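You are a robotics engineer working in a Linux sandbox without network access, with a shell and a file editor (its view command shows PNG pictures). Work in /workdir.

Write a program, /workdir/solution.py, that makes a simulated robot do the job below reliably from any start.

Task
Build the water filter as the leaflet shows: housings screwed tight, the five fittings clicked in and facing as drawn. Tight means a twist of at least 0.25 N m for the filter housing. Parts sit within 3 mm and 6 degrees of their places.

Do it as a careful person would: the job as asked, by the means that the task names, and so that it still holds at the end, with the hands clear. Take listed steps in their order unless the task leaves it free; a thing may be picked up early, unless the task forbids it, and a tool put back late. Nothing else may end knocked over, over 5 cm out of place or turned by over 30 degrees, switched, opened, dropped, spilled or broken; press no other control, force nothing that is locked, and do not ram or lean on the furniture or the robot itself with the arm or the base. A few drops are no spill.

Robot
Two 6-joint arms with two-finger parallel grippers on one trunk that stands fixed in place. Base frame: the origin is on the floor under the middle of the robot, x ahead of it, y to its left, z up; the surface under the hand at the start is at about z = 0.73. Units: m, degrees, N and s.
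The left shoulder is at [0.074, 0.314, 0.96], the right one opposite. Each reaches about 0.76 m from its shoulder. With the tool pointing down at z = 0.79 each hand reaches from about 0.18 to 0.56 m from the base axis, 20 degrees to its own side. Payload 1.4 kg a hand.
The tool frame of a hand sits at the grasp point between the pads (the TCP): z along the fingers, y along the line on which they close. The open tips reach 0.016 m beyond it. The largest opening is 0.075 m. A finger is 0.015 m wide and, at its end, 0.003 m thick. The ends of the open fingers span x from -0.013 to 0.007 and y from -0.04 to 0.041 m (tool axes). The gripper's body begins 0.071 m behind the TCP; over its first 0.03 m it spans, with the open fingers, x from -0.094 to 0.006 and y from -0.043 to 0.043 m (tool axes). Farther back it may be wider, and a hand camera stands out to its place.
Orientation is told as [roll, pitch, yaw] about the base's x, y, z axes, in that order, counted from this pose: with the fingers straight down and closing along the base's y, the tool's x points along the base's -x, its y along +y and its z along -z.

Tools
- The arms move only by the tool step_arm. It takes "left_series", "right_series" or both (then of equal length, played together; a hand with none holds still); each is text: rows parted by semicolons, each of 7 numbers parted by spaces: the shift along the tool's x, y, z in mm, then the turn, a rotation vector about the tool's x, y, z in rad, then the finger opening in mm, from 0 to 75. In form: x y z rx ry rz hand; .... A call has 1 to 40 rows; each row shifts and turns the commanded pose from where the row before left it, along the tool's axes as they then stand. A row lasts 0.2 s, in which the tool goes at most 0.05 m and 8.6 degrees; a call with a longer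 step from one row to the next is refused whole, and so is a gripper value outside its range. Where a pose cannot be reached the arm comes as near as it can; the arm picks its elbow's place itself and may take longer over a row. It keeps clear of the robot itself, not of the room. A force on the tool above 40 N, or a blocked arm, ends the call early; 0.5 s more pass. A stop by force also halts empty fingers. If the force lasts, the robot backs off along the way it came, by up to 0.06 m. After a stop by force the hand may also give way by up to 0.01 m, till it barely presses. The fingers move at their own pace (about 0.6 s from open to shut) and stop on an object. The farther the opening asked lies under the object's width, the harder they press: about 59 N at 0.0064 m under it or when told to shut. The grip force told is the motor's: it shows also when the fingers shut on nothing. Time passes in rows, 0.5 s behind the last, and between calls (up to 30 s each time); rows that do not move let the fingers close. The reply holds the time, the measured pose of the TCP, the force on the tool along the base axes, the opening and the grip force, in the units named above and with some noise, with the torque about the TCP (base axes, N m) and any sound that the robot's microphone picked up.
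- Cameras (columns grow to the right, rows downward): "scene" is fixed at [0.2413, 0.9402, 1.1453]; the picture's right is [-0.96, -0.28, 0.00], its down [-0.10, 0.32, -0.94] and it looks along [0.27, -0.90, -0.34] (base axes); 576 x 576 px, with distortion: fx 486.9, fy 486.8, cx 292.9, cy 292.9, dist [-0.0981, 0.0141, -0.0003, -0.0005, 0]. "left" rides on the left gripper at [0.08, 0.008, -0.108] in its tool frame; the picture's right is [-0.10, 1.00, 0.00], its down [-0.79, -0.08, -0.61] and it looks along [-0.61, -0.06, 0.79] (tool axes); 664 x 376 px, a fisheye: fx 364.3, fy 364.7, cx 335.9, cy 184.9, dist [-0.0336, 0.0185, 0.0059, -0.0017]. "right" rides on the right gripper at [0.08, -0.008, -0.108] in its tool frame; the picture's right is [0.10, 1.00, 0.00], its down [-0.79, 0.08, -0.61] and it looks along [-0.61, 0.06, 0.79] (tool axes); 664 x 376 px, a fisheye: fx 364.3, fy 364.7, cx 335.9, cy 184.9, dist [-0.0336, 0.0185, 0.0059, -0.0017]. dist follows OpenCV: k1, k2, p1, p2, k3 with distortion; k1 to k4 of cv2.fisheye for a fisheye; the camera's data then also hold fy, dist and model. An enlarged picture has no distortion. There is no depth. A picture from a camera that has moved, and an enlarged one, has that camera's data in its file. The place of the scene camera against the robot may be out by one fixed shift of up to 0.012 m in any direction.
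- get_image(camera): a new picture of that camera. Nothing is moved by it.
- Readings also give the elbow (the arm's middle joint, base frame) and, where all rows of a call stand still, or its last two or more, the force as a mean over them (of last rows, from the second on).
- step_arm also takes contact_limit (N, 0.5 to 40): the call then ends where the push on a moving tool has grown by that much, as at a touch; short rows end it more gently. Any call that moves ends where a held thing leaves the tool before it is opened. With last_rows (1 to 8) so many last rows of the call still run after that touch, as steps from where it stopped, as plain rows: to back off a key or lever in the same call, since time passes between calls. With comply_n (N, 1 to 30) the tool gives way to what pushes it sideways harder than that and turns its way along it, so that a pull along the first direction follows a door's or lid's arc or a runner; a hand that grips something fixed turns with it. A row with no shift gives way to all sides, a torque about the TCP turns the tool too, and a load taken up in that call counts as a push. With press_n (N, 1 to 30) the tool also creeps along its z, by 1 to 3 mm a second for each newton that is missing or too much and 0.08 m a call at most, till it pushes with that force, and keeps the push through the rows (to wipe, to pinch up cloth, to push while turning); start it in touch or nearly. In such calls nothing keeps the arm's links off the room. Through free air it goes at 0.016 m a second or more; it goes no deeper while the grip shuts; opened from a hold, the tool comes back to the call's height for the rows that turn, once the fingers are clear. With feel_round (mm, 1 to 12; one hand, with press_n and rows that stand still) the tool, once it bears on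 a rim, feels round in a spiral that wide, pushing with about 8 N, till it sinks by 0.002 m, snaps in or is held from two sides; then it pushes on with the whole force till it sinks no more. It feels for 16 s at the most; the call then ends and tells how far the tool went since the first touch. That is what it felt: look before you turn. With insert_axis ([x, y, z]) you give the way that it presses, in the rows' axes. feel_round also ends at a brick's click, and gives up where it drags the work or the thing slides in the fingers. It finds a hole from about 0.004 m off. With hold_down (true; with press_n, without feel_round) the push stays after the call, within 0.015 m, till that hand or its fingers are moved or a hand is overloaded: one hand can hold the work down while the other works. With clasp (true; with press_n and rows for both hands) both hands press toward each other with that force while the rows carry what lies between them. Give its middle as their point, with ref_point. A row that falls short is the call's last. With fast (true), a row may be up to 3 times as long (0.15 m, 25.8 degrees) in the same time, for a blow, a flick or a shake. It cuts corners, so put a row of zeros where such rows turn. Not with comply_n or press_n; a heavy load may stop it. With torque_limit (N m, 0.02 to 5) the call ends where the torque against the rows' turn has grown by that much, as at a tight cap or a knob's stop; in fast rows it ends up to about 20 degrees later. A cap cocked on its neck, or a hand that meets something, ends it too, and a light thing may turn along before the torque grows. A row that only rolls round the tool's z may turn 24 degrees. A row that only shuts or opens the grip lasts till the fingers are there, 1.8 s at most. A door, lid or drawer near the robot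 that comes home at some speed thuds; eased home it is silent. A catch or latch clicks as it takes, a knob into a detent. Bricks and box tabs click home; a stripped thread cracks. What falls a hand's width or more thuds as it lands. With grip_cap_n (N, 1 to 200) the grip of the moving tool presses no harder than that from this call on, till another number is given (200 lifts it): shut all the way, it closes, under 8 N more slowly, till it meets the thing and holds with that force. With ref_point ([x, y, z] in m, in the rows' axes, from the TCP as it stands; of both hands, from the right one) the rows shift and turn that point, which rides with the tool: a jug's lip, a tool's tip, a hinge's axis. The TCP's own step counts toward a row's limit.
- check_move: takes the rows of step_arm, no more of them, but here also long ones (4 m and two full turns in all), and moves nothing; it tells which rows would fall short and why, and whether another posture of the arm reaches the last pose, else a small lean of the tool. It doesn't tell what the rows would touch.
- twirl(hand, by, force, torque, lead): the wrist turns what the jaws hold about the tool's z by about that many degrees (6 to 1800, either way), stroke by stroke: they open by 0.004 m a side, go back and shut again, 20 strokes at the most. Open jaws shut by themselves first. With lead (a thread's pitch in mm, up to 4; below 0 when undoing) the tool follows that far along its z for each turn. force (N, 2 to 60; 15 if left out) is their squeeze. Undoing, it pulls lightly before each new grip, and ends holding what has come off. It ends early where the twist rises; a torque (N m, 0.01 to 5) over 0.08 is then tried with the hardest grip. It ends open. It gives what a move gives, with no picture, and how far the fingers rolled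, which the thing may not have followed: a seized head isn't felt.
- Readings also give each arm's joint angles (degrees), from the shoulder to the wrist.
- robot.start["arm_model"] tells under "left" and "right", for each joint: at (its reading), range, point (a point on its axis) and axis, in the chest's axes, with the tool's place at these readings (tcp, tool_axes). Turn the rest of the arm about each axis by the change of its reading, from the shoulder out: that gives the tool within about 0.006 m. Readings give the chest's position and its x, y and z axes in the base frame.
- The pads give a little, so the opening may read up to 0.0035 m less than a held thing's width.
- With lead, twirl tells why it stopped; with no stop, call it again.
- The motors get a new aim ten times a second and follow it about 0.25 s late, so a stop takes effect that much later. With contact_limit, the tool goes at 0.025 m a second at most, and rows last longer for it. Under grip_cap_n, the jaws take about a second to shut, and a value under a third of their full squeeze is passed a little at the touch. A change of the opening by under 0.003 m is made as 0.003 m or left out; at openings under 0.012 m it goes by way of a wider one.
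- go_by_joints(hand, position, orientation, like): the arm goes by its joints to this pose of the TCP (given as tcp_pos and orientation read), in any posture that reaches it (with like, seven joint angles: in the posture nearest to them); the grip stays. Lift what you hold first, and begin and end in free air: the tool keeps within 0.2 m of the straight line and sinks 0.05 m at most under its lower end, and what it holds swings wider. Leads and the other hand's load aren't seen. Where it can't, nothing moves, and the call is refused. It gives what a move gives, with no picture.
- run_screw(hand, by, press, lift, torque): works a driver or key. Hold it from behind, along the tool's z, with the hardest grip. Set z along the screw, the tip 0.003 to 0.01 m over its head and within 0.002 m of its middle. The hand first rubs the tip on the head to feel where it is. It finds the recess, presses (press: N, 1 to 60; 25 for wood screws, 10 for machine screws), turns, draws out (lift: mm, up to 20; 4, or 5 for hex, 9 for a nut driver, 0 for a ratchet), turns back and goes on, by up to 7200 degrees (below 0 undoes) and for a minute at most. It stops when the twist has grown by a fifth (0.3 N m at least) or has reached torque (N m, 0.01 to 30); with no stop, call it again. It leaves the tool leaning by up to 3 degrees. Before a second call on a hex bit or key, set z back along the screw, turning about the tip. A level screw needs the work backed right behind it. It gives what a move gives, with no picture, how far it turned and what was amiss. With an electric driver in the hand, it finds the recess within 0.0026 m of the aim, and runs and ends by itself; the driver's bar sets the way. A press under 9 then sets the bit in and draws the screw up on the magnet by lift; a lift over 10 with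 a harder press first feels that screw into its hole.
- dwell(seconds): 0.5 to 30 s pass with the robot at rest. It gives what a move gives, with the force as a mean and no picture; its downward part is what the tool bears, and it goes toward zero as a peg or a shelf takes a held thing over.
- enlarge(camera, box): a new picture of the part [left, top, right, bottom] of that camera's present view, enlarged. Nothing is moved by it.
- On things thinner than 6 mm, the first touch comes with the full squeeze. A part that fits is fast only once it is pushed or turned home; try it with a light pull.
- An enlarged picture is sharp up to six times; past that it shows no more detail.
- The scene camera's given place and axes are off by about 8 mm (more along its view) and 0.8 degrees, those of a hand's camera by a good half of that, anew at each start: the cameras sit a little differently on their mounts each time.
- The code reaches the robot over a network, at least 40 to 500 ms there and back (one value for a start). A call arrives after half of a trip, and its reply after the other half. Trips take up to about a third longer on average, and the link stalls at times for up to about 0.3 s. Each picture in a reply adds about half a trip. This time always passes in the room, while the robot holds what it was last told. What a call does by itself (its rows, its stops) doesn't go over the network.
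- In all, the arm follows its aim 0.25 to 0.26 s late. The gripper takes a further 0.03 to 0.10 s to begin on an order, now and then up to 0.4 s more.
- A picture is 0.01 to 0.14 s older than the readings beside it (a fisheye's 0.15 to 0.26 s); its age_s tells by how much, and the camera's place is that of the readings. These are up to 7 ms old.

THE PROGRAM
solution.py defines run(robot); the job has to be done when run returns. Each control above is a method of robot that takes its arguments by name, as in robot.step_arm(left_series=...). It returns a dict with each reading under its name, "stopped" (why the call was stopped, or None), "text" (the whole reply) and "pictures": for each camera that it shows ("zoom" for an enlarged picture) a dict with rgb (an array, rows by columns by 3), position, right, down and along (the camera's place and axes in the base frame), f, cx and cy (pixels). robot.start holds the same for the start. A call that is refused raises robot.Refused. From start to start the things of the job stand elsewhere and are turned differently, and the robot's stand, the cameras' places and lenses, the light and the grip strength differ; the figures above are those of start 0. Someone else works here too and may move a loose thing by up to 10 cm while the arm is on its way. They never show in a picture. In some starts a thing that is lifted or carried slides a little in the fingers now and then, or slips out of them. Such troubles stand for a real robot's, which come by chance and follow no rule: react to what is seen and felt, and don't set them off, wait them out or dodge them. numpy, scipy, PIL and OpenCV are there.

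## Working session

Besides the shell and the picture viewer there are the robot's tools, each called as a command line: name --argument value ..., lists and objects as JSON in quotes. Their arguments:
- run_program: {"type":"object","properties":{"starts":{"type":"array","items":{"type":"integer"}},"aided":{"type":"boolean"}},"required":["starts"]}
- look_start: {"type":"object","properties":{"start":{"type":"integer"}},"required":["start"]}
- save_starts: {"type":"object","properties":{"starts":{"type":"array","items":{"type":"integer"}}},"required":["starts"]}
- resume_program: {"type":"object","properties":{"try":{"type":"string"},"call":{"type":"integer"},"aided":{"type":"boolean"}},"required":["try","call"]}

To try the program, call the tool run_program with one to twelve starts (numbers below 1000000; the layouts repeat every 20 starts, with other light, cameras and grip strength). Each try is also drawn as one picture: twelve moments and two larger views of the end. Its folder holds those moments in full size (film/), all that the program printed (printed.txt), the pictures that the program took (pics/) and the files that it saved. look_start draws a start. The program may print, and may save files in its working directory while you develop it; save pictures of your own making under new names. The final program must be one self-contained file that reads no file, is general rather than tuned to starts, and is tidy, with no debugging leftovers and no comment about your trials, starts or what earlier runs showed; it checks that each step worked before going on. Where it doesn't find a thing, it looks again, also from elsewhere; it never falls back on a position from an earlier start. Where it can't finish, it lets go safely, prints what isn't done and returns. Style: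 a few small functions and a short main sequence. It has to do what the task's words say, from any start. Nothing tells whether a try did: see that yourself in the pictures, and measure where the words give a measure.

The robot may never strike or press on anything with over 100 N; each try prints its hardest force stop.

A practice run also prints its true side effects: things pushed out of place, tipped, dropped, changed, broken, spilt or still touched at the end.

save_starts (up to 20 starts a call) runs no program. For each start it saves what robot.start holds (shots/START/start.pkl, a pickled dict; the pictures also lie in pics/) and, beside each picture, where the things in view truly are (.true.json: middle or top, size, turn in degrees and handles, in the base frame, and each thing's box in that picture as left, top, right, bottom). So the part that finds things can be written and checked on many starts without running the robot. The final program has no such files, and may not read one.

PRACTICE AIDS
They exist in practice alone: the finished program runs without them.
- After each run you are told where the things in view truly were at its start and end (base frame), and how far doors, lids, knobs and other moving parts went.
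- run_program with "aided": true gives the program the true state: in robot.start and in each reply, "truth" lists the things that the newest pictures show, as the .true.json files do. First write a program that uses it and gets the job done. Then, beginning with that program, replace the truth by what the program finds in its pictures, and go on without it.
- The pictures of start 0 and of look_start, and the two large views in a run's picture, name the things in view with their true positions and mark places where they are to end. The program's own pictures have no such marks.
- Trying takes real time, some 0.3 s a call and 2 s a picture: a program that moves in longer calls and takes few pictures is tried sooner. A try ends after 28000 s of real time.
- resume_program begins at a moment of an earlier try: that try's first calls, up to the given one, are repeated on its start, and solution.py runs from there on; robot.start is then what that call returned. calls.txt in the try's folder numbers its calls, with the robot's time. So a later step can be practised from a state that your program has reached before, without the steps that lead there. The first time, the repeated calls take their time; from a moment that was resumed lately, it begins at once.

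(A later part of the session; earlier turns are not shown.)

```bash
cd /workdir; cat src/s1.py src/s2.py
```

```text
"""Build the water filter of the leaflet. Lengths are in mm, angles in degrees, forces in N.

The arms' readings are some millimetres and degrees out, so each hand finds its true place by laying a model of
the filter's base onto its camera's pictures. Parts are found, and measured in the grip, in the same way.
"""
import itertools
from contextlib import suppress
from dataclasses import dataclass, replace
from functools import lru_cache

import cv2
import numpy as np
from scipy.linalg import block_diag
from scipy.spatial import ConvexHull
from scipy.spatial.transform import Rotation


class Trouble(Exception):
    """A step did not work."""


# ---------------------------------------------------------------- poses


def frame(position=(0, 0, 0), turn=(0, 0, 0)):
    """A 4x4 pose from a position and a rotation vector."""
    pose = np.eye(4)
    pose[:3, :3] = cv2.Rodrigues(np.radians(np.asarray(turn, float)))[0]
    pose[:3, 3] = position
    return pose


def carry(pose, points):
    return np.asarray(points, float) @ pose[:3, :3].T + pose[:3, 3]


def inverse(pose):
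    return np.linalg.inv(pose)


def nudged(pose, step):
    """The pose shifted by step[:3] and turned about its own origin by step[3:], in outer axes."""
    moved = frame(turn=step[3:]) @ pose
    moved[:3, 3] = pose[:3, 3] + step[:3]
    return moved


def raised(pose, height):
    return frame((0, 0, height)) @ pose


def turned_by(pose, angle):
    return pose @ frame(turn=(0, 0, angle))


def yaw_of(pose):
    return np.degrees(np.arctan2(-pose[0, 1], pose[1, 1]))


def upright(pose):
    return frame(pose[:3, 3], (0, 0, yaw_of(pose)))


def between(start, end):
    """The step for which nudged(start, step) is end."""
    turn = Rotation.from_matrix(end[:3, :3] @ start[:3, :3].T).as_rotvec(degrees=True)
    return np.r_[end[:3, 3] - start[:3, 3], turn]


def slopes_of(poses_of, x, step=0.01):
    """How each of the poses that poses_of(x) gives moves with each entry of x."""
    moved = np.array([poses_of(x + step * unit) for unit in np.eye(len(x))])
    change = (moved - poses_of(x)) / step
    spin = np.degrees(change[..., :3, :3] @ moved[..., :3, :3].swapaxes(-1, -2))
    return np.concatenate([change[..., :3, 3], spin[..., (2, 0, 1), (1, 2, 0)]], axis=-1).transpose(1, 2, 0)


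def along(poses, pace):
    """Poses on straight lines through these, at most pace mm and a fifth as many degrees apart."""
    for start, goal in zip(poses, poses[1:]):
        step = between(start, goal)
        count = int(np.ceil(max(np.linalg.norm(step[:3]), 5 * np.linalg.norm(step[3:])) / pace))
        for k in range(1, count + 1):
            yield nudged(start, step * k / count)


# ---------------------------------------------------------------- shapes


class Shape:
    """The edges that a thing shows, and the convex solids with which it hides and meets others."""

    def __init__(self):
        self.edges = np.zeros((0, 6))
        self.skin = np.zeros((0, 3))
        self.flanks, self.solids = [], []

    def line(self, a, b, spacing=4):
        a, b = np.array(a, float), np.array(b, float)
        length = np.linalg.norm(b - a)
        count = max(1, int(length / spacing))
        points = a + np.outer((np.arange(count) + 0.5) / count, b - a)
        self.edges = np.vstack([self.edges, np.hstack([points, np.tile((b - a) / length, (count, 1))])])
        return self

    def loop(self, corners, spacing=4):
        for a, b in zip(corners, np.roll(corners, 1, axis=0)):
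            self.line(a, b, spacing)
        return self

    def circle(self, radius, z, at=np.eye(4)):
        angle = np.linspace(0, 2 * np.pi, int(np.clip(2 * radius, 16, 48)), endpoint=False)
        c, s, zero = np.cos(angle), np.sin(angle), 0 * angle
        points = carry(at, np.c_[radius * c, radius * s, zero + z])
        self.edges = np.vstack([self.edges, np.hstack([points, np.c_[-s, c, zero] @ at[:3, :3].T])])
        return self

    def lump(self, corners):
        """A solid round these corners, without edges to look for."""
        planes = np.unique(ConvexHull(corners).equations.round(6), axis=0) * (1, 1, 1, -1)
        self.solids.append((planes, None))
        spans = [np.linspace(low, high, 2 + int((high - low) / 9)) for low, high in zip(corners.min(0), corners.max(0))]
        points = np.stack(np.meshgrid(*spans), axis=-1).reshape(-1, 3)
        depth = (planes[:, 3] - points @ planes[:, :3].T).min(1)
        self.skin = np.vstack([self.skin, corners, points[np.abs(depth) < 3]])
        return self

    def box(self, low, high, spacing=4):
        (x0, y0, z0), (x1, y1, z1) = low, high
        plan = [(x0, y0), (x1, y0), (x1, y1), (x0, y1)]
        for z in (z0, z1):
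            self.loop([(x, y, z) for x, y in plan], spacing)
        for x, y in plan:
            self.line((x, y, z0), (x, y, z1), spacing)
        return self.lump(corners_of(low, high))

    def turned(self, profile, bore=0, at=np.eye(4), rims=True):
        """A solid of revolution from its (radius, z) outline, bottom to top."""
        for radius, z in profile * rims:
            self.circle(radius, z, at)
        for (r0, z0), (r1, z1) in zip(profile, profile[1:]):
            if z1 > z0:
                self.flanks.append((r0, z0, r1, z1, at))
                hollow = cone_planes(bore + 1, z0 - 9, bore + 1, z1 + 9, at) if bore else None
                self.solids.append((cone_planes(r0, z0, r1, z1, at), hollow))
                for radius, z in np.linspace((r0, z0), (r1, z1), 2 + int((z1 - z0) / 8)):
                    self.skin = np.vstack([self.skin, Shape().circle(radius, z, at).edges[::2, :3]])
        if bore:
            self.circle(bore, profile[0][1], at).circle(bore, profile[-1][1], at)
        return self

    def outline(self, eye):
        """Edge points with their directions, the flanks' included, as seen from eye."""
        found = [self.edges]
        for r0, z0, r1, z1, at in self.flanks:
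            x, y, z = carry(inverse(at), eye)
            cosine = (r0 + (r1 - r0) * (z - z0) / (z1 - z0)) / max(np.hypot(x, y), 1e-6)
            if abs(cosine) < 1 and z1 - z0 > 3:
                for angle in np.arctan2(y, x) + np.arccos(cosine) * np.array([1, -1]):
                    out = np.array([np.cos(angle), np.sin(angle), 0])
                    ends = carry(at, [out * r0 + (0, 0, z0), out * r1 + (0, 0, z1)])
                    found.append(Shape().line(*ends, spacing=3).edges)
        return np.vstack(found)

    def hides(self, points, eye, margin=-0.4):
        """Which points lie behind this shape, grown by margin."""
        hidden = np.zeros(len(points), bool)
        for planes, hollow in self.solids:
            enter, leave = crossing(planes, points, eye, margin)
            enter, leave = np.maximum(enter, 0), np.minimum(leave, 1)
            struck = enter < leave
            if hollow is not None:
                start, end = crossing(hollow, points, eye, -margin - 1)
                struck &= (start > enter) | (end < leave)
            hidden |= struck
        return hidden

    def distances(self, points):
        """Roughly how far each point lies outside this shape."""
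        return np.min([(points @ planes[:, :3].T - planes[:, 3]).max(1) for planes, _ in self.solids], axis=0)


def corners_of(low, high):
    return np.array(list(itertools.product(*zip(low, high))), float)


def cone_planes(r0, z0, r1, z1, at):
    angle = np.linspace(0, 2 * np.pi, 24, endpoint=False)
    slope = (r1 - r0) / (z1 - z0)
    sides = np.c_[np.cos(angle), np.sin(angle), np.full(24, -slope), np.full(24, r0 - slope * z0)]
    planes = np.vstack([sides / np.hypot(1, slope), [0, 0, 1, z1], [0, 0, -1, -z0]])
    normals = planes[:, :3] @ at[:3, :3].T
    return np.c_[normals, planes[:, 3] + normals @ at[:3, 3]]


def crossing(planes, points, eye, margin):
    """Where the rays from the points to the eye enter and leave a convex solid (0 to 1)."""
    room = planes[:, 3] + margin - points @ planes[:, :3].T
    rate = (eye - points) @ planes[:, :3].T
    share = room / np.where(np.abs(rate) < 1e-9, 1e-9, rate)
    return np.where(rate < 0, share, -np.inf).max(1), np.where(rate >= 0, share, np.inf).min(1)


# ---------------------------------------------------------------- pictures

GAMMA = 1.8


class Picture:
    def __init__(self, data, pose):
        self.data, self.pose, self.blockers = data, pose, []
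        self.rgb = cv2.GaussianBlur(np.asarray(data["rgb"], np.float32), (0, 0), 0.7)
        self.edge_maps = lru_cache(lambda blur: edge_maps(self.rgb, blur))

    def project(self, points):
        """Pixels of points that are given in the camera's own frame."""
        data = self.data
        side = np.maximum(np.hypot(points[..., 0], points[..., 1]), 1e-9)
        if data.get("model") == "fisheye":
            angle = np.arctan2(side, points[..., 2])
            out = angle * np.polyval(np.r_[data["dist"][::-1], 1], np.minimum(angle, 1.3) ** 2)
        else:
            out = side / np.maximum(points[..., 2], 1e-3)
        focus = data["f"], data.get("fy", data["f"])
        return points[..., :2] * (out / side)[..., None] * focus + (data["cx"], data["cy"])

    def within(self, pixels, border=3):
        return np.all((pixels > border) & (pixels < np.array(self.rgb.shape[1::-1]) - 1 - border), axis=-1)

    def sample(self, pixels):
        flat = pixels.reshape(len(pixels), -1, 2).astype(np.float32)
        values = cv2.remap(self.rgb, flat[..., 0], flat[..., 1], cv2.INTER_LINEAR, borderMode=cv2.BORDER_REPLICATE)
        return values.reshape(pixels.shape[:-1] + (3,))

    def colours(self, points):
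        """The picture's colours at these places, and whether it shows them."""
        pixels = self.project(carry(inverse(self.pose), points))
        shown = self.within(pixels)
        for other, place, margin in self.blockers:
            shown &= ~other.hides(carry(inverse(place), points), carry(inverse(place), self.pose[:3, 3]), margin)
        return self.sample(pixels), shown

    def visible(self, shape, pose, blockers=()):
        """The edges that the shape shows at this pose, in its own frame; blockers are (shape, pose, margin)."""
        eye = self.pose[:3, 3]
        edges = shape.outline(carry(inverse(pose), eye))
        edges = edges[self.within(self.project(carry(inverse(self.pose) @ pose, edges[:, :3])))]
        for other, place, margin in [(shape, pose, -0.4), *blockers]:
            into = inverse(place)
            edges = edges[~other.hides(carry(into @ pose, edges[:, :3]), carry(into, eye), margin)]
        return edges


def pixels_and_normals(picture, edges, pose):
    pixels = picture.project(carry(pose, edges[:, :3]))
    along = picture.project(carry(pose, edges[:, :3] + 0.1 * edges[:, 3:])) - pixels
    along /= np.maximum(np.linalg.norm(along, axis=1, keepdims=True), 1e-9)
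    return pixels, along[:, ::-1] * (-1, 1)


def nearest_edges(picture, pixels, normals, reach):
    """For each pixel, how far along its normal the picture has an edge, and how clear that is (0 to 1)."""
    offsets = np.arange(-reach - 1.5, reach + 1.6, 0.5)
    line = pixels[:, None] + offsets[:, None] * normals[:, None]
    aside = 1.2 * normals[:, None, ::-1] * (1, -1)
    light = sum(picture.sample(line + k * aside) for k in (-1, 0, 1)) / 3
    light = 255 * (light / 255) ** GAMMA
    steep = np.linalg.norm((light[:, 2:] - light[:, :-2]) / (light.mean(1, keepdims=True) + 25), axis=2)
    before, middle, after = steep[:, :-2], steep[:, 1:-1], steep[:, 2:]
    clear = middle ** 2 / (middle ** 2 + 0.05 ** 2)
    merit = (middle >= before) * (middle >= after) * clear * middle ** 0.3 * np.exp(-(offsets[2:-2] / reach) ** 2)
    pick = np.arange(len(pixels)), merit.argmax(1)
    fine = (after[pick] - before[pick]) / np.maximum(2 * middle[pick] - before[pick] - after[pick], 1e-6)
    return offsets[2:-2][pick[1]] + 0.25 * np.clip(fine, -1, 1), clear[pick] * (merit[pick] > 0)


def fit(sights, poses_of, doubt, start=None, reaches=(8, 6, 4, 3, 2, 2, 2)):
    """Lay edges onto pictures. Each sight is (picture, edges); poses_of(x) gives their poses in the cameras'
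    frames for the unknowns x, which are expected round zero with the covariance doubt.
    Returns x, its covariance and, for each sight, how much of its edges was met and of how much."""
    belief = np.linalg.inv(doubt)
    x = np.zeros(len(doubt)) if start is None else start
    couplings = slopes_of(poses_of, x)
    for reach in reaches:
        normal, right, met = belief.copy(), -belief @ x, []
        for (picture, edges), pose, coupling in zip(sights, poses_of(x), couplings):
            if not len(edges):
                met.append((0, 0))
                continue
            pixels, normals = pixels_and_normals(picture, edges, pose)
            moved = [picture.project(carry(nudged(pose, step), edges[:, :3])) for step in 0.01 * np.eye(6)]
            slopes = ((moved - pixels) * normals).sum(2).T / 0.01 @ coupling
            miss, clear = nearest_edges(picture, pixels, normals, reach)
            weight = clear * picture.within(pixels) / (1 + (2.5 * miss / reach) ** 2)
            normal += slopes.T @ (slopes * weight[:, None])
            right += slopes.T @ (weight * miss)
            worth = 1 - 0.7 * np.abs(edges[:, 5])
            met.append((worth @ ((clear > 0.3) & (np.abs(miss) < 1.2)), worth.sum()))
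        x = x + np.linalg.solve(normal, right)
    return x, np.linalg.inv(normal), np.array(met)


def share_of(met):
    """The share of edges that were met; a few alone do not count for much."""
    return met[:, 0].sum() / max(20, met[:, 1].sum())


def edge_maps(rgb, blur):
    """Edge strength for each of eight normal directions."""
    dx, dy = (cv2.Sobel(np.log(rgb + 25), cv2.CV_32F, i, 1 - i) / 8 for i in (1, 0))
    total = (dx ** 2 + dy ** 2).sum(2)
    maps = []
    for angle in np.arange(8) * np.pi / 8:
        power = ((dx * np.cos(angle) + dy * np.sin(angle)) ** 2).sum(2)
        strength = ((power / (total + 1e-9)) ** 4 * total / (total + 0.05 ** 2)).astype(np.float32)
        maps.append(cv2.GaussianBlur(strength, (0, 0), blur) - cv2.GaussianBlur(strength, (0, 0), 4 * blur))
    return np.array(maps)


def edge_scores(picture, edges, poses, blur=2):
    """How well the edges lie on the picture's for each of many poses in the camera's frame."""
    maps, scores = picture.edge_maps(blur), []
    for batch in np.array_split(poses, 1 + len(poses) * len(edges) // 200000):
        points = edges[:, :3] @ batch[:, :3, :3].transpose(0, 2, 1) + batch[:, None, :3, 3]
        pixels = picture.project(points)
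        along = picture.project(points + edges[:, 3:] @ batch[:, :3, :3].transpose(0, 2, 1)) - pixels
        way = np.round(np.arctan2(along[..., 0], -along[..., 1]) * 8 / np.pi).astype(int) % 8
        inside = picture.within(pixels)
        column, row = np.moveaxis(np.round(pixels * inside[..., None]).astype(int), -1, 0)
        scores.append((maps[way, row, column] * inside).mean(1))
    return np.concatenate(scores)


def grid(*ranges):
    """All combinations of steps, each range given as (extent to either side, spacing)."""
    return np.array(list(itertools.product(*(np.arange(-(e // s), e // s + 1) * s for e, s in ranges))), float)


# ---------------------------------------------------------------- the robot's build

CHEST = frame((0, 0, 960))
DOWNWARD = frame(turn=(0, 180, 0))
LINKS = [((20, 0, 0), (0, 1, 0)), ((0, 0, 264), (0, 1, 0)), ((-60, 0, 245), (0, 1, 0))]
JOINT_LOW, JOINT_HIGH = np.array([-148, -88, 30, -88, 2, -118]), np.array([173, 118, 175, 88, 178, 118])
CAMERA_MOUNT = {"left": frame((80, 7.8, -107), (-28.42, -31.37, 91.75)),
                "right": frame((79.9, -7.8, -107.7), (-30.57, -27.72, 81.1))}
FINGER_BACK = [(5.9, 3.14, 12.4), (6.0, 5.06, 1.4), (6.0, 7.37, -11.6), (6.8, 13.94, -29.6), (6.8, 21.5, -47.6)]
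FINGER_FRONT = [(-12.7, 0.77, 10.4), (-22.1, 0.77, -1.6), (-29.6, 0.77, -13.6), (-37.1, 0.77, -25.6)]
FINGERTIP, HAND_MIDDLE = np.array([3.8, 0, 18.2]), (-44, 0, -110)
OPEN = 75


def hand_pose(position, lean=0, heading=0, roll=0):
    """A tool pose with the fingers leaning from straight down toward the heading."""
    return frame(position, (0, 0, heading)) @ frame(turn=(roll, 0, 0)) @ frame(turn=(0, -lean, 0)) @ DOWNWARD


@lru_cache
def gripper(width):
    """The hand's shape in its tool frame, with the edges of the fingers that its own camera sees."""
    shape = Shape().lump(corners_of((-94, -43, -200), (6, 43, -62)))
    for side in (1, -1):
        def placed(points):
            return (np.array(points) + (0, width / 2, 0)) * (1, side, 1)
        for curve in (FINGER_BACK, FINGER_FRONT)[:1 + (width > 30)]:
            for a, b in zip(placed(curve), placed(curve)[1:]):
                shape.line(a, b, 2.5)
        shape.line(*placed([(3.8, 0.5, 18.2), (3.8, 2, 18.2)]), 0.5)
        knuckle = [(6, 0, -12), (-29, 0, -12), (6, 7.5, -12), (-29, 5, -12)]
        shape.lump(placed(knuckle + [(6, 0, 16), (-9, 0, 16), (6, 3, 16), (-9, 3, 16)]))
        shape.lump(placed(knuckle + [(6, 0, -66), (-66, 0, -66), (6, 28, -66), (-66, 20, -66)]))
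    return shape


CAMERA_CORNERS = corners_of((68, -24, -134), (102, 24, -100))
CAMERA_BODY = Shape().lump(np.vstack([CAMERA_CORNERS, corners_of((0, -15, -190), (6, 15, -130))]))
HAND_SKIN = np.vstack([gripper(OPEN).skin, CAMERA_BODY.skin])


def chain(joints, side):
    """The TCP's pose in the chest's frame at six joint angles, with each joint's axis and a point on it."""
    links = [((60, 300 * side, 0), (0, 0, -side)), *LINKS, ((0, 0, 73.5), (-side, 0, 0)), ((0, 0, 0), (0, 0, -side))]
    pose, axes, points = np.eye(4), [], []
    for (offset, axis), angle in zip(links, joints - np.array([0, 0, 0, 0, 90, 0])):
        pose = pose @ frame(offset, np.multiply(axis, angle))
        axes.append(pose[:3, :3] @ axis)
        points.append(pose[:3, 3])
    return pose @ frame((44.1, 0, 166.8)), np.array(axes), np.array(points)


def solve_joints(pose, side):
    """The joint angles, elbow up, for a TCP pose in the chest's frame; beyond its reach the arm is stretched out."""
    wrist = carry(pose, (-44.1, 0, -166.8)) - (60, 300 * side, 0)
    swing = np.degrees(np.arctan2(wrist[1], wrist[0]))
    into = frame(turn=(0, 0, -swing))
    pitch, bend, spin = Rotation.from_matrix((into @ pose)[:3, :3]).as_euler("YXZ", degrees=True)
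    out, _, up = carry(into, wrist) - (20, 0, 0) - carry(frame(turn=(0, pitch, 0)), (0, 0, 73.5))
    upper, fore = 264, np.hypot(60, 245)
    span = np.clip(np.hypot(out, up), upper - fore + 0.01, upper + fore - 0.01)
    shoulder = np.degrees(np.arctan2(out, up) - np.arccos((upper ** 2 + span ** 2 - fore ** 2) / (2 * upper * span)))
    elbow = np.degrees(np.arccos((span ** 2 - upper ** 2 - fore ** 2) / (2 * upper * fore)) + np.arctan2(60, 245))
    flex = (pitch - shoulder - elbow + 180) % 360 - 180
    return np.array([-side * swing, shoulder, elbow, flex, 90 - side * bend, -side * spin])


def levers(joints, side, point=(0, 0, 0)):
    """The lever that a downward force on a point of the tool has about each joint."""
    pose, axes, points = chain(joints, side)
    return (np.cross(carry(pose, point) - points, (0, 0, -1)) * axes).sum(1)


def weight_levers(joints, side):
    return levers(joints, side, HAND_MIDDLE) / 300


# ---------------------------------------------------------------- one arm

# What is unknown of an arm: where it stands against the filter's base (6), its joints' zeros (6), their sag (6)
# and a local rest (6). Until the base is found, it is thought of as in the middle of the robot's reach.
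ERROR_MEAN = np.r_[-520, 0, -775, 0, -0.7, 0, np.zeros(6), 0, 0.1, 0.7, 1.3, 0.2, 0, np.zeros(6)]
ERROR_SPREAD = np.r_[25, 40, 8, 0.4, 0.4, 4, 0.6, 0.6, 0.7, 3.5, 2, 2, 0.01, 0.4, 0.5, 0.6, 0.3, 0.01, np.full(6, 0.13)]
BACKLASH, GIVE = np.array([0.17, 0, 0, 0.03, 0.04, 0.04]), np.array([0.06, 0.06, 0.06, 0, 0, 0])
FRICTION = np.array([0.42, 0.98, 0.55, 0.55, 0.38, 0.4])
RUN_UP = np.array([0.9, 1, 1, 1, 1.2, 1])
SMALLEST_TURN = np.array([0.04, 0.04, 0.05, 0.07, 0.08, 0.1])
STIFFNESS = 1000 * np.radians([80, 80, 80, 10, 10, 10])  # N mm for each degree
DRAG = 0.5
MOST_STRAIN = 28  # a joint that lags farther behind its aim counts as blocked


def leeway(joints):
    """How far the joint nearest to one of its limits is from it."""
    return min(*(joints - JOINT_LOW), *(JOINT_HIGH - joints))


def halted(reply):
    """Why a call ended early or fell short, if it did."""
    return reply.get("stopped") or next((note for key, note in reply.items() if "out of reach" in key), None)


class Stopped(Trouble):
    """A move ended early."""


class Arm:
    """Moves a hand to true poses: it keeps an estimate of the readings' errors and of the joints' friction."""

    def __init__(self, robot, name):
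        self.robot, self.name, self.side = robot, name, 1 if name == "left" else -1
        self.mount, self.lens = CAMERA_MOUNT[name], robot.start["pictures"][name]
        self.errors, self.doubt = ERROR_MEAN.copy(), np.diag(ERROR_SPREAD ** 2)
        self.bias, self.friction = np.zeros(6), FRICTION
        self.joints = self.aim = np.delete(robot.start[f"{name}_joint angles"], 2)
        self.command, self.opening = chain(self.aim, self.side)[0], OPEN
        self.adrift, self.placed, self.clicks = True, False, 0
        self.read(robot.start)

    def read(self, reply):
        told = frame(np.multiply(reply[f"{self.name}_tcp_pos"], 1000))
        told[:3, :3] = Rotation.from_euler("xyz", reply[f"{self.name}_orientation"], degrees=True).as_matrix()
        motors = solve_joints(inverse(CHEST) @ told @ DOWNWARD, self.side)
        if halted(reply):
            self.aim, self.command, self.adrift = motors, chain(motors, self.side)[0], True
        self.lead = self.aim - self.bias - motors
        self.joints = motors - GIVE * self.lead - BACKLASH * np.tanh(self.lead / 0.2)
        self.width, self.reply = 1000 * reply[f"{self.name}_width"], reply
        self.clicks += "snap" in reply.get("heard", "")

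    def forget(self, angle):
        """The local part of the errors fades as the joints turn."""
        keep = np.r_[np.ones(18), np.full(6, np.exp(-0.15 - angle / 25))]
        self.errors = self.errors * keep
        self.doubt = self.doubt * np.outer(keep, keep) + np.diag((1 - keep ** 2) * ERROR_SPREAD ** 2)

    @property
    def true_joints(self):
        _, zeros, sag, rest = self.errors.reshape(4, 6)
        return self.joints + zeros + rest + sag * weight_levers(self.joints, self.side)

    @property
    def pose(self):
        return nudged(CHEST, self.errors[:6]) @ chain(self.true_joints, self.side)[0]

    def own(self, pose):
        """A pose that is given in the robot's own frame."""
        return nudged(CHEST, self.errors[:6]) @ inverse(CHEST) @ pose

    def joints_for(self, goal):
        stand, zeros, sag, rest = self.errors.reshape(4, 6)
        joints = plain = solve_joints(inverse(nudged(CHEST, stand)) @ goal, self.side) - zeros - rest
        for _ in range(2):
            joints = plain - sag * weight_levers(joints, self.side)
        return joints

    def path(self, poses, pace):
        return [self.joints_for(pose) for pose in along(poses, pace)]

    def drive(self, aims, rest=2, **options):
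        """Send the motors through these joint aims, a row for each, and then let them rest."""
        rows = []
        for aim in aims:
            for pose in along([self.command, chain(aim, self.side)[0]], 40):
                row = between(np.eye(4), inverse(self.command) @ pose)
                shift, turn = row[:3].round(1), np.radians(row[3:]).round(4)
                rows.append(" ".join(f"{value:.4f}" for value in (*shift, *turn, self.opening)))
                self.command = self.command @ frame(shift, np.degrees(turn))
            self.aim = aim
        rows += [f"0 0 0 0 0 0 {self.opening:.1f}"] * rest
        for first in range(0, len(rows), 40):
            reply = self.robot.step_arm(**{f"{self.name}_series": ";".join(rows[first:first + 40])}, **options)
            if halted(reply):
                break
        self.read(reply)
        if halted(reply):
            raise Stopped(f"the {self.name} arm was held up ({halted(reply)})")

    def follow(self, path, free=True):
        """Go through these joint angles, leading each joint by its friction. In free air the lead is learned,
        and the motors are eased at the end so that nothing creeps."""
        last, ways, aims = self.joints, np.zeros(6), []
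        self.forget(np.abs(path[-1] - last).max())
        for joints in path:
            moves = np.abs(joints - last) > SMALLEST_TURN
            ways = np.where(moves, np.sign(joints - last), ways)
            aims = aims or [last + self.bias + 0.9 * ways * self.friction]
            last = np.where(moves, joints, last)
            aims.append(last + self.bias + ways * self.friction)
        self.drive(aims + [aims[-1]] * 2 + [last + self.bias] * free, rest=0)
        if free:
            surprise = np.clip(last - self.joints, -0.8, 0.8) * np.abs(ways)
            self.bias = self.bias + 0.25 * surprise
            self.friction = np.clip(self.friction + 0.06 * ways * surprise, 0.5 * FRICTION, 2 * FRICTION)

    def move(self, *goals, pace=25, free=True):
        self.follow(self.path([self.pose, *goals], pace) or [self.joints], free)

    def lower(self, goal, height=12):
        """Come down onto a pose in free air. Joints stick and jump over small angles, so each is given a run-up."""
        top = raised(goal, height)
        down = [self.joints_for(top), *self.path([top, goal], max(3.1, height / 10))]
        travel = down[-1] - down[0]
        ways = np.where(np.abs(travel) > 0.3, np.sign(travel), 1)
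        extra = ways * np.maximum(RUN_UP - ways * travel, 0)
        path = self.path([self.pose, top], 12)[:-1]
        path += [joints - extra * left for joints, left in zip(down, np.linspace(1, 0, len(down)))]
        self.follow(path)

    def settle(self, goal, allowed, height=12):
        """Come down onto a pose again and again, till the hand stops within the allowed distances of it."""
        for attempt in range(10):
            self.lower(goal, 10 if attempt else height)
            if np.linalg.norm(between(goal, self.pose)[:3] / allowed) < 1 + attempt / 8:
                break

    def strain(self, point, force):
        """How far the motors' aims must lead for the hand to put this force on a point."""
        _, axes, points = chain(self.true_joints, self.side)
        into = inverse(nudged(CHEST, self.errors[:6]))
        return (np.cross(carry(into, point) - points, into[:3, :3] @ force) * axes).sum(1) / STIFFNESS

    def rub(self, pose, point, offsets, force):
        """Slide a point that the hand holds through these offsets from a pose, bearing down on it lightly."""
        last, aims = self.joints_for(frame(offsets[0]) @ pose), []
        for offset, step in zip(offsets[1:], np.diff(offsets, axis=0)):
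            joints = self.joints_for(frame(offset) @ pose)
            drag = DRAG * step / np.linalg.norm(step) - (0, 0, 1)
            lead = 0.8 * self.friction * np.clip((joints - last) / SMALLEST_TURN, -1, 1)
            aims.append(joints + self.bias + lead + self.strain(point, force * drag))
            last = joints
        self.drive(aims, rest=0)

    def push(self, pose, point, force):
        """From a pose in touch, press down on a point and let off again. Tells whether something clicked."""
        start, lead, clicks = self.joints_for(pose) + self.bias, self.strain(point, (0, 0, -force)), self.clicks
        full = start + lead * min(1, MOST_STRAIN / np.abs(lead).max())
        with suppress(Stopped):
            self.drive([*np.linspace(start, full, 6)[1:], full, *np.linspace(full, start, 5)[1:]], rest=0)
        self.ease()
        return self.clicks > clicks

    def ease(self):
        """Take the strain off the motors where the hand stands."""
        for _ in range(3):
            before = self.joints
            self.drive(np.linspace(self.aim, self.joints + self.bias, 4)[1:], rest=1)
            if np.abs(self.joints - before).max() < 0.3:
                break

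    def reset_aim(self):
        """Set the motors' aim afresh, a little higher up in free air: after a stop it is not known exactly."""
        aim = self.joints_for(raised(self.pose, 5))
        command = chain(aim, self.side)[0]
        told = CHEST @ command @ DOWNWARD
        angles = Rotation.from_matrix(told[:3, :3]).as_euler("xyz", degrees=True)
        with suppress(self.robot.Refused):
            reply = self.robot.go_by_joints(hand=self.name, position=(told[:3, 3] / 1000).tolist(),
                                            orientation=angles.tolist(), like=np.insert(aim, 2, 0).tolist())
            self.aim, self.command, self.adrift = aim, command, False
            self.read(reply)
            self.drive([])

    def grip(self, opening, force=200):
        self.opening = opening
        self.drive([], rest=7, grip_cap_n=force)

    def picture(self):
        return Picture(self.robot.get_image(camera=self.name)["pictures"][self.name], self.pose @ self.mount)

    def find_mount(self):
        """Measure how the camera sits on the hand, from the fingers in its picture."""
        picture, hand = self.picture(), gripper(round(self.width, 1))
        edges, steps = picture.visible(hand, self.pose), grid(*[(12, 1.5)] * 3, *[(0, 1)] * 3)

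        def seen(step):
            return [inverse(nudged(CAMERA_MOUNT[self.name], step))]
        best = steps[edge_scores(picture, edges, np.array([seen(step)[0] for step in steps]), 3).argmax()]
        step, _, met = fit([(picture, edges)], seen, np.diag([3.3] * 3 + [0.27] * 3) ** 2, best)
        self.mount = inverse(seen(step)[0])
        return share_of(met)
```

```bash
cd /workdir; cat src/s3.py src/s4.py src/s5.py
```

```text
# ---------------------------------------------------------------- the parts

COLLARS = [frame((34.5, y, 0)) for y in (85, 0, -85)]
PORTS = [frame((-45.5, y, 0)) for y in (122, 60, 0, -60, -122)]
BOARD = -30
HEADINGS = range(-90, 91, 10)

# Colours: the logarithms of red and of blue over green, how far off they may be, and the range of brightness.
ANY, BLACK, GREY = (0, 0, 9, 0, 256), (0, -0.05, 0.3, 0, 90), (0, -0.03, 0.2, 100, 256)
BLUE, GREEN, RED = (-0.45, 0.42, 0.38, 0, 256), (-0.7, -0.45, 0.38, 0, 256), (0.9, -0.1, 0.48, 0, 256)
YELLOW, ORANGE, CREAM = (0.1, -0.9, 0.38, 0, 256), (0.48, -0.96, 0.4, 0, 256), (0.08, -0.25, 0.3, 100, 256)

# How far a part may lie from where it is thought to be: shifts and turns, in the hand's axes if it is held.
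ROUGH = (5, 5, 0.5, 0.2, 0.2, 4)
STANDING = (1.2, 1.2, 0.5, 0.2, 0.2, 2)
HELD = (2, 0.7, 2, 1, 1.2, 1)
LOOSELY_HELD = (2, 0.7, 2, 3, 2, 3)
SEATED = (0.4, 0.4, 1.5, 0.8, 0.8, 5)
FIXED = (0.001,) * 6


def base_shape():
    shape = Shape().box((-77.5, -145, -26.5), (77.5, 145, 0), 5)
    for at in PORTS:
        shape.circle(6.2, 0, at)
    for at in COLLARS:
        shape.turned([(22.85, 0), (22.85, 13.5)], 19.3, at).turned([(5.4, 0), (5.4, 22.5), (3.9, 24)], at=at)
        shape.loop(carry(at, [(-49.8, -27.2, 0), (-37.6, -27.2, 0), (-37.6, 27.2, 0), (-49.8, 27.2, 0)]))
    return shape


def brace_shape():
    shape = Shape().box((-14, -105, 0), (14, 105, 12))
    for y in (-85, 0, 85):
        shape.circle(6.8, 12, frame((0, y, 0)))
    return shape


def fitting(*profile):
    """A fitting's round body on its stem."""
    return Shape().turned([(5.6, -14), (5.6, 0)]).turned(profile)


def tap_shape():
    shape = fitting((9.5, 0), (9.5, 22))
    bend = [(0, 31 * (np.cos(angle) - 1), 106 + 30 * np.sin(angle)) for angle in np.linspace(0, np.pi, 9)]
    pipe = np.array([(0, 0, 22), *bend, (0, -62, 94.5)])
    for start, way in zip(pipe, np.diff(pipe, axis=0)):
        at = frame(start, (np.degrees(np.arctan2(-way[1], way[2])), 0, 0))
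        shape.turned([(5.95, 0), (5.95, np.linalg.norm(way))], at=at, rims=False)
    return shape.circle(5.95, 0, frame(pipe[-1]))


def elbow_shape():
    nozzle = [(7.2, 10), (7.2, 24.1), (7.8, 24.1), (7.8, 28.9)]
    return fitting((9.8, 0), (9.8, 30)).turned(nozzle, at=frame((0, 0, 21.6), (-90, 0, 0)))


@dataclass(eq=False)
class Kind:
    """Heights are those of a part's own origin, counted from the base's top."""
    shape: Shape
    paint: tuple = ANY  # its colour
    spot: tuple = (0, 0, 15)  # a point that shows this colour
    turns: tuple = (0,)  # the ways it may face
    stands: float = -14  # where it waits
    mouth: float = 14  # where it meets its socket
    seat: float = 0  # where it ends
    grips: tuple = ()  # where the TCP may go, seen along the hand's heading
    leans: tuple = ()
    headings: range = HEADINGS
    width: float = 0  # between the pads
    gape: float = 20  # how much wider the fingers come
    squeeze: float = 40
    held: tuple = HELD
    push: float = 0  # how hard its stem may have to be pushed into its port
    in_port: "Kind" = None  # how it is gripped once it stands in its port, if not in the same way


BASE = Kind(base_shape(), turns=range(-30, 31, 5), stands=0)
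RING = Kind(Shape().turned([(28.9, 0.7), (28.9, 4.6)], 23.4), stands=-22, mouth=13.5, grips=[(-5, 26, 17.5)],
            leans=(28, 32, 36), headings=range(-10, 11, 10), width=5, gape=13, squeeze=20, held=LOOSELY_HELD)
CARTRIDGE = Kind(Shape().turned([(17.1, 0), (17.1, 6.3), (17.1, 84.7), (17.1, 91.2), (5.2, 91.2), (5.2, 101)]),
                 spot=(0, 0, 50), stands=BOARD, mouth=24, grips=[(-4, 0, 64)], leans=(28, 34, 40), width=34, squeeze=25)
CAP = Kind(Shape().turned([(20, 0), (20, 10.7), (17, 15.2)]), GREEN, (0, 0, 10), stands=BOARD, mouth=102, seat=91.5,
           grips=[(-6, 0, 17.5)], leans=(28, 34, 40), width=40, squeeze=20)
HOUSING = Kind(Shape().turned([(27.35, 0), (27.35, 114), (20, 118.4), (5.7, 118.4), (5.7, 132)]), BLUE, (0, 0, 70),
               stands=BOARD, mouth=14.5, seat=5, grips=[(-3, 0, z) for z in (60, 78, 94)], leans=(47, 55, 62, 69),
               width=54.5)
BRACE = Kind(brace_shape(), GREY, (0, 42, 12), range(-90, 90, 10), stands=BOARD, mouth=137, seat=123.4,
             grips=[(-42, 0, 17)], leans=(35, 40, 45), headings=range(-90, 91, 180), width=28, squeeze=60)
GAUGE = Kind(fitting((18.5, 9.1), (18.5, 24.7)).circle(16.9, 24.7), GREY, (6, 6, 25),
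             grips=[(-4, 0, 24)], leans=(35, 40, 45, 50), width=37, push=30)
DRAIN = Kind(fitting((10.92, 0.6), (10.92, 17.3), (9.6, 18.3)), RED,
             grips=[(-8, 0, 19)], leans=(30, 35, 40, 45), width=21.6, push=34)
VALVE = Kind(fitting((10.5, 0), (10.5, 8.5)).box((-5.1, -18.5, 9.2), (5.1, 18.5, 23.8), 2.5), YELLOW, (0, 0, 20),
             range(-90, 90, 30), grips=[(-5, 0, 24)], leans=(30, 35, 40, 45), headings=range(1), width=37, push=34)
ELBOW = Kind(elbow_shape(), GREY, (0, 0, 24), range(-180, 180, 30),
             grips=[(-9, 0, 22)], leans=(42, 45, 48), headings=range(77, 78), width=19.6, push=4)
ELBOW.in_port = replace(ELBOW, grips=[(-4, 9.5, 24)], leans=(30, 35, 40, 45), headings=range(1), width=38.7, push=34)
TAP = Kind(tap_shape(), turns=range(-180, 180, 15), grips=[(-5, 0, 42)], leans=(55, 58), headings=range(-30, 1, 10),
           width=11.5, squeeze=50, held=LOOSELY_HELD, push=38)
SPOUT = replace(TAP, grips=[(-66, 0, 106)], leans=(20, 25, 30), headings=range(90, 91), gape=45, squeeze=25, push=0)


class Part:
    """A thing of the job. Its place is told against the base, or against the hand that holds it."""

    def __init__(self, name, kind, socket=None, place=None):
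        self.name, self.kind, self.shape, self.socket = name, kind, kind.shape, socket
        self.hand, self.place, self.spread, self.share, self.home = None, place, STANDING, 0, None

    @property
    def goal(self):
        return raised(self.socket, self.kind.seat)

    @property
    def pose(self):
        return self.hand.pose @ self.place if self.hand else self.place

    def pass_to(self, hand, spread):
        pose = self.pose
        self.hand, self.place, self.spread = hand, inverse(hand.pose) @ pose if hand else pose, spread

    def edges_in(self, picture, blockers, pose=None):
        """The edges that it shows; a stem is hidden unless it is held."""
        edges = picture.visible(self.shape, self.pose if pose is None else pose, blockers)
        return edges if self.hand or self.kind is BASE else edges[edges[:, 2] > -0.1]

    def moved(self, step):
        """Its place after a small step. A held part turns about the pads; a round one shows no turn of its own."""
        place = frame(step[:3], step[3:]) @ self.place if self.hand else nudged(self.place, step)
        return place if len(self.kind.turns) > 1 else turned_by(place, -yaw_of(inverse(self.place) @ place))


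# ---------------------------------------------------------------- the bench


NARROW, WIDE = (10, 8, 6, 4, 3, 2), (24, 20, 16, 12, 9, 6, 4, 3, 2)


class Bench:
    """What is known of the base, the parts and the two hands."""

    def __init__(self, robot):
        self.left, self.right = self.arms = Arm(robot, "left"), Arm(robot, "right")
        self.base, self.parts = Part("base", BASE, place=np.eye(4)), []
        self.base.spread = FIXED
        self.berth = 215  # how far apart the hands' middles are kept

    def blockers(self, but, viewer):
        """All that may hide a part from an arm's camera."""
        things = [(part.shape, part.pose, 1) for part in [self.base, *self.parts] if part is not but]
        things += [(gripper(round(arm.width)), arm.pose, 2) for arm in self.arms]
        return things + [(CAMERA_BODY, self.other(viewer).pose, 2)]

    def snapshot(self):
        return [(thing, vars(thing).copy()) for thing in (*self.arms, self.base, *self.parts)]

    @staticmethod
    def restore(snapshot):
        for thing, values in snapshot:
            vars(thing).update(values)

    def observe(self, arms, parts=()):
        """Take a picture with each arm, and fit the arms' errors and the parts' places to them all at once.
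        Each part, the base too, is left with the share of its edges that were met."""
        pictures, parts = [arm.picture() for arm in arms], [self.base, *parts]
        before, tries = self.snapshot(), []
        for suspect in ("nothing", "slide", "arms"):
            self.restore(before)
            if suspect == "slide" and not any([self.find_slide(arms, pictures, part) for part in parts if part.hand]):
                continue
            for arm in arms * (suspect == "arms"):
                arm.doubt = arm.doubt + np.diag(np.r_[4, 4, 0, 0, 0, 1, np.zeros(12), np.full(6, 0.3)] ** 2)
            met = self.match(arms, pictures, parts, WIDE if suspect == "arms" else NARROW)
            shares = [part.share for part in parts]
            tries.append((share_of(met) + sum(shares[1:2]) - 0.1 * len(tries), self.snapshot()))
            if all(hit > 0.65 * count for hit, count in met if count > 15):
                break
        self.restore(max(tries, key=lambda entry: entry[0])[1])
        shares = [part.share for part in parts]
        if max(shares) < 0.45:
            self.restore(before)
        for part, share in zip(parts, shares):
            part.share = share
        for arm, picture in zip(arms, pictures):
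            picture.pose, picture.blockers = arm.pose @ arm.mount, [(gripper(round(arm.width)), arm.pose, 2)]
        return pictures

    def find_slide(self, arms, pictures, part):
        """Put a held part at the height between the pads that suits the pictures best; tell if that is a new one."""
        poses, scores = [raised(part.pose, -drop) for drop in range(0, 46, 3)], 0
        for arm, picture in zip(arms, pictures):
            picture.pose, blockers = arm.pose @ arm.mount, self.blockers(part, arm)
            rims = [part.edges_in(picture, blockers, pose) for pose in poses]
            rims = [edges[np.abs(edges[:, 5]) < 0.5] for edges in rims]
            scores += np.array([edge_scores(picture, edges, (inverse(picture.pose) @ pose)[None], 3)[0]
                                * min(len(edges), 30) ** 0.5 if len(edges) else 0 for edges, pose in zip(rims, poses)])
        part.place = inverse(part.hand.pose) @ poses[scores.argmax()]
        return scores.argmax() > 0

    def match(self, arms, pictures, parts, reaches, start=None):
        errors, places = [arm.errors for arm in arms], [part.place for part in parts]
        cuts = np.cumsum([24] * len(arms) + [6] * len(parts))
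        doubt = block_diag(*[arm.doubt for arm in arms], *[np.diag(part.spread) ** 2 for part in parts])

        def apply(x):
            steps = np.split(x, cuts)
            for arm, error, step in zip(arms, errors, steps):
                arm.errors = error + step
            for part, place, step in zip(parts, places, steps[len(arms):]):
                part.place = place
                part.place = part.moved(step)
            for arm, picture in zip(arms, pictures):
                picture.pose = arm.pose @ arm.mount
            poses = [part.pose for part in parts]
            return [inverse(picture.pose) @ pose for picture in pictures for pose in poses]
        x = np.zeros(len(doubt)) if start is None else start
        for stage in (reaches, (3, 2, 2)):
            apply(x)
            sights = [(picture, part.edges_in(picture, self.blockers(part, arm)))
                      for arm, picture in zip(arms, pictures) for part in parts]
            x, rest, met = fit(sights, apply, doubt, x, stage)
        apply(x)
        for arm, cut in zip(arms, cuts):
            arm.doubt = rest[cut - 24:cut, cut - 24:cut]
        for k, part in enumerate(parts):
            part.share = share_of(met[k::len(parts)])
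        return met

    def other(self, arm):
        return self.right if arm is self.left else self.left

    def load(self, arm):
        return [part for part in self.parts if part.hand is arm]

    def beneath(self, part):
        """The other parts that have been put on this part's socket."""
        return [other for other in self.parts
                if other is not part and np.linalg.norm(other.pose[:2, 3] - part.socket[:2, 3]) < 10]

    def cloud(self, but=(), hands=()):
        """Points on all that is in the way, with hands at these poses."""
        points = [carry(part.pose, part.shape.skin) for part in [self.base, *self.parts] if part not in but]
        return np.vstack(points + [carry(pose, HAND_SKIN) for pose in hands])

    def surroundings(self, but, places):
        """The cloud for working at these places, without what the part there stands on."""
        cloud = self.cloud(but)
        for place in places:
            offset = cloud - place[:3, 3]
            cloud = cloud[(offset[:, 2] > 1) | (np.linalg.norm(offset, axis=1) > 60)]
        return cloud

    def room(self, pose, cloud, width, load=()):
        """How near a hand at this pose, and the parts it holds, come to the points of the cloud or the board."""
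        points = carry(inverse(pose), cloud)
        points = points[np.all(np.abs(points - (0, 0, -60)) < (140, 140, 180), axis=1)]
        solids = [(gripper(round(width)), np.eye(4)), (CAMERA_BODY, np.eye(4))]
        solids += [(part.shape, part.place) for part in load]
        gaps = [shape.distances(carry(inverse(at), points)).min(initial=99) for shape, at in solids]
        lows = [carry(pose, CAMERA_CORNERS)] + [carry(pose @ part.place, part.shape.edges[:, :3]) for part in load]
        return min(*gaps, np.vstack(lows)[:, 2].min() - BOARD)

    def comfort(self, arm, poses, cloud, width, push=0):
        """A mark for working at these poses: up to 0 where the joints and the hand have room to spare."""
        joints = [arm.joints_for(pose) for pose in poses]
        spare = min(map(leeway, joints))
        if spare < 2:
            return -np.inf
        room = min(self.room(pose, cloud, width) for pose in poses)
        twist = max(abs(angles[4] - 90) + abs(angles[5]) for angles in joints)
        strain = push * np.abs(levers(joints[0], arm.side) / STIFFNESS).max()
        faults = (40 - spare) / 8, (16 - room) / 3, twist / 50, abs(joints[0][0]) / 25, (strain - 22) / 2
        return -sum(max(0, fault) ** 2 for fault in faults)

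    def travel(self, arm, goal):
        """Take the hand to a pose over and round whatever is in the way."""
        if arm.adrift:
            arm.reset_aim()
        start, load, width = arm.pose, self.load(arm), max(arm.width, arm.opening)
        cloud = self.cloud(load, [self.other(arm).pose])
        least = min(20, *(self.room(pose, cloud, width, load) - 2 for pose in (start, goal)))
        spare = min(4, *(leeway(arm.joints_for(pose)) - 1 for pose in (start, goal)))
        low = min(start[2, 3], goal[2, 3])
        for rise, back in sorted(itertools.product(range(0, 241, 20), range(0, 201, 40)), key=sum):
            ends = [frame((-back, 0, max(0, low + rise - pose[2, 3]))) @ pose for pose in (start, goal)]
            route = [start, *ends, goal]
            if all(leeway(joints) > max(0, spare) for joints in arm.path(route, 40)) and all(
                    self.room(pose, cloud, width, load) > least for pose in along(route, 12)):
                return arm.move(*route[1:])
        raise Trouble(f"no free way for the {arm.name} hand")

    def watch(self, part, pose, hands):
        """Take the free hand to where its camera has a good second view of a part that the other hand brings to
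        a pose, clear of all the poses that this hand is to take, of which the first is the one to be watched."""
        arm, target = self.other(part.hand), carry(pose, (0, 0, 10))
        cloud, picture, views = self.cloud([], hands), Picture(arm.lens, None), []
        first = target - carry(hands[0] @ part.hand.mount, (0, 0, 0))
        things = [(thing.shape, thing.pose, 1) for thing in self.parts if not thing.hand]
        things += [(gripper(round(part.hand.width)), hands[0], 2), (CAMERA_BODY, hands[0], 2)]
        for lean, heading, distance in itertools.product((0, 20, 40), range(-100, 101, 10), range(210, 411, 50)):
            view = hand_pose((0, 0, 0), lean, heading)
            view = frame(target - carry(view @ arm.mount, (0, 0, distance))) @ view
            apart = min(np.linalg.norm(carry(view, HAND_MIDDLE) - carry(hand, HAND_MIDDLE)) for hand in hands)
            if leeway(arm.joints_for(view)) > 15 and apart > self.berth and self.room(view, cloud, OPEN) > 32:
                picture.pose, blockers = view @ arm.mount, things + [(gripper(OPEN), view, 2)]
                seen = len(picture.visible(part.shape, pose, blockers))
                base = len(picture.visible(BASE.shape, self.base.pose, blockers + [(part.shape, pose, 1)]))
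                across = np.linalg.norm(np.cross(first, picture.pose[:3, 2]))
                views.append((seen * base ** 0.5 * across ** 2 / distance, view))
        if not views:
            return []
        arm.opening = OPEN
        try:
            self.travel(arm, max(views, key=lambda entry: entry[0])[1])
        except Stopped:
            self.berth += 25
            self.park(arm)
            return self.watch(part, pose, hands)
        return [arm]

    def park(self, arm):
        rest = arm.own(hand_pose((300, 440 * arm.side, 980), 10, 10 * arm.side))
        if np.linalg.norm(between(rest, arm.pose)[:3]) > 50:
            self.travel(arm, rest)


# ---------------------------------------------------------------- finding things

# Where a hand looks from: ahead of the robot, out to its own side of the base, height, lean and heading.
VIEWS = [(370, 70, 950, 7, -15), (330, 200, 950, 15, -35), (350, 290, 950, 0, -20), (410, 330, 950, 0, 0),
         (330, 360, 950, -8, 5)]
MORE_VIEWS = [(420, 150, 960, 10, 10), (300, 260, 950, -10, -10), (320, 420, 950, 10, -30), (320, 100, 950, 0, 0)]
TILE = grid((35, 5), (35, 5), (0, 1))


def painted(picture, points, paint, slack):
    colours, shown = picture.colours(points)
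    red, green, blue = np.log(colours + 8).T
    tinted = np.hypot(red - green - paint[0], blue - green - paint[1]) < paint[2] * slack
    return shown & tinted & (paint[3] / slack <= colours.max(1)) & (colours.max(1) < paint[4] * slack)


def likely_places(pictures, kind, extent, others=(), slack=1, blur=2):
    """Upright poses within this extent of the base, the one that suits the pictures' colours and edges best first."""
    found = []
    for middle in grid(*[(size, 75) for size in extent], (0, 1)) + (-30, 0, kind.stands):
        places = middle + TILE
        for other in others:
            places = places[other.shape.distances(carry(inverse(other.pose), places + (0, 0, 5))) > 6]
        near = [picture for picture in pictures if np.linalg.norm(picture.pose[:2, 3] - middle[:2]) < 420]
        for turn in kind.turns if len(places) else ():
            centre = frame(middle, (0, 0, turn))
            poses, scores = np.tile(centre, (len(places), 1, 1)), np.zeros(len(places))
            poses[:, :3, 3] = places
            for picture in near:
                right = painted(picture, places + centre[:3, :3] @ kind.spot, kind.paint, slack)
                edges = picture.visible(kind.shape, centre) if right.any() else np.zeros((0, 6))
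                edges = edges if kind is BASE else edges[edges[:, 2] > -0.1]
                if len(edges) > 12:
                    seen = inverse(picture.pose) @ poses[right]
                    scores[right] += edge_scores(picture, edges[::1 + len(edges) // 70], seen, blur)
            found.append((scores.max(), poses[scores.argmax()]))
    return [pose for score, pose in sorted(found, key=lambda entry: -entry[0]) if score > 0]


def find_base(bench, arm):
    """Look for the base with an arm whose errors are not known yet."""
    picture, before, tries = arm.picture(), bench.snapshot(), [(0.68, bench.snapshot())]
    for pose in likely_places([picture], BASE, (80, 230), blur=4)[:4]:
        bench.restore(before)
        arm.errors, arm.placed = np.r_[between(CHEST, inverse(pose) @ arm.own(CHEST)), arm.errors[6:]], True
        for reaches in (WIDE, NARROW):
            arm.doubt = np.diag(ERROR_SPREAD ** 2)
            bench.match([arm], [picture], [bench.base], reaches)
        tries.append((bench.base.share, bench.snapshot()))
    bench.restore(max(tries, key=lambda entry: entry[0])[1])


def look_round(bench, views):
    """Pictures of the board from both hands, each with its true pose."""
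    pictures = []
    for arm in bench.arms:
        bench.park(bench.other(arm))
        for ahead, out, height, lean, heading in views:
            beside = inverse(bench.left.own(np.eye(4)))[1, 3] + out * arm.side
            with suppress(Trouble):
                bench.travel(arm, arm.own(hand_pose((ahead, beside, height), lean, heading * arm.side)))
            if not arm.placed and arm.find_mount() > 0.6:
                find_base(bench, arm)
            if arm.placed:
                pictures += bench.observe([arm])
    return pictures


def measure(bench, part, pictures):
    """Fit a standing part's place to earlier pictures. Returns how well they bear it out."""
    things = [(thing.shape, thing.pose, 1) for thing in (bench.base, *bench.parts)]
    for reaches in ((7, 5, 4), (3, 2, 2)):
        sights = [(picture, part.edges_in(picture, things + picture.blockers)) for picture in pictures]
        step, _, met = fit(sights, lambda x: [inverse(picture.pose) @ part.moved(x) for picture in pictures],
                           np.diag(ROUGH) ** 2, reaches=reaches)
        part.place = part.moved(step)
    return share_of(met)


def locate(bench, part, pictures, slack):
    """Add a part to the bench if the pictures show one of its kind that is not known yet."""
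    tries = [(0.62, None)]
    for pose in likely_places(pictures, part.kind, (150, 450), [bench.base, *bench.parts], slack)[:24]:
        part.place, part.spread = pose, STANDING
        tries.append((measure(bench, part, pictures), part.place))
        if len(tries) > 6 and max(share for share, _ in tries) > 0.7:
            break
    part.share, part.place = max(tries, key=lambda entry: entry[0])
    if part.place is not None:
        bench.parts.append(part)


def search(bench, wanted):
    """Find the base and these parts. For any that are missed, allow for glare and look again from elsewhere."""
    bench.parts, pictures = [part for part in bench.parts if part not in wanted], []
    for views in (VIEWS, MORE_VIEWS):
        pictures += look_round(bench, views)
        for slack, part in itertools.product((1, 1.6, 2.5), wanted):
            if part not in bench.parts:
                locate(bench, part, pictures, slack)
        missing = ["base"] * (not all(arm.placed for arm in bench.arms))
        missing += [part.name for part in wanted if part not in bench.parts]
        if not missing:
            return
    raise Trouble("not found: " + ", ".join(missing))
```

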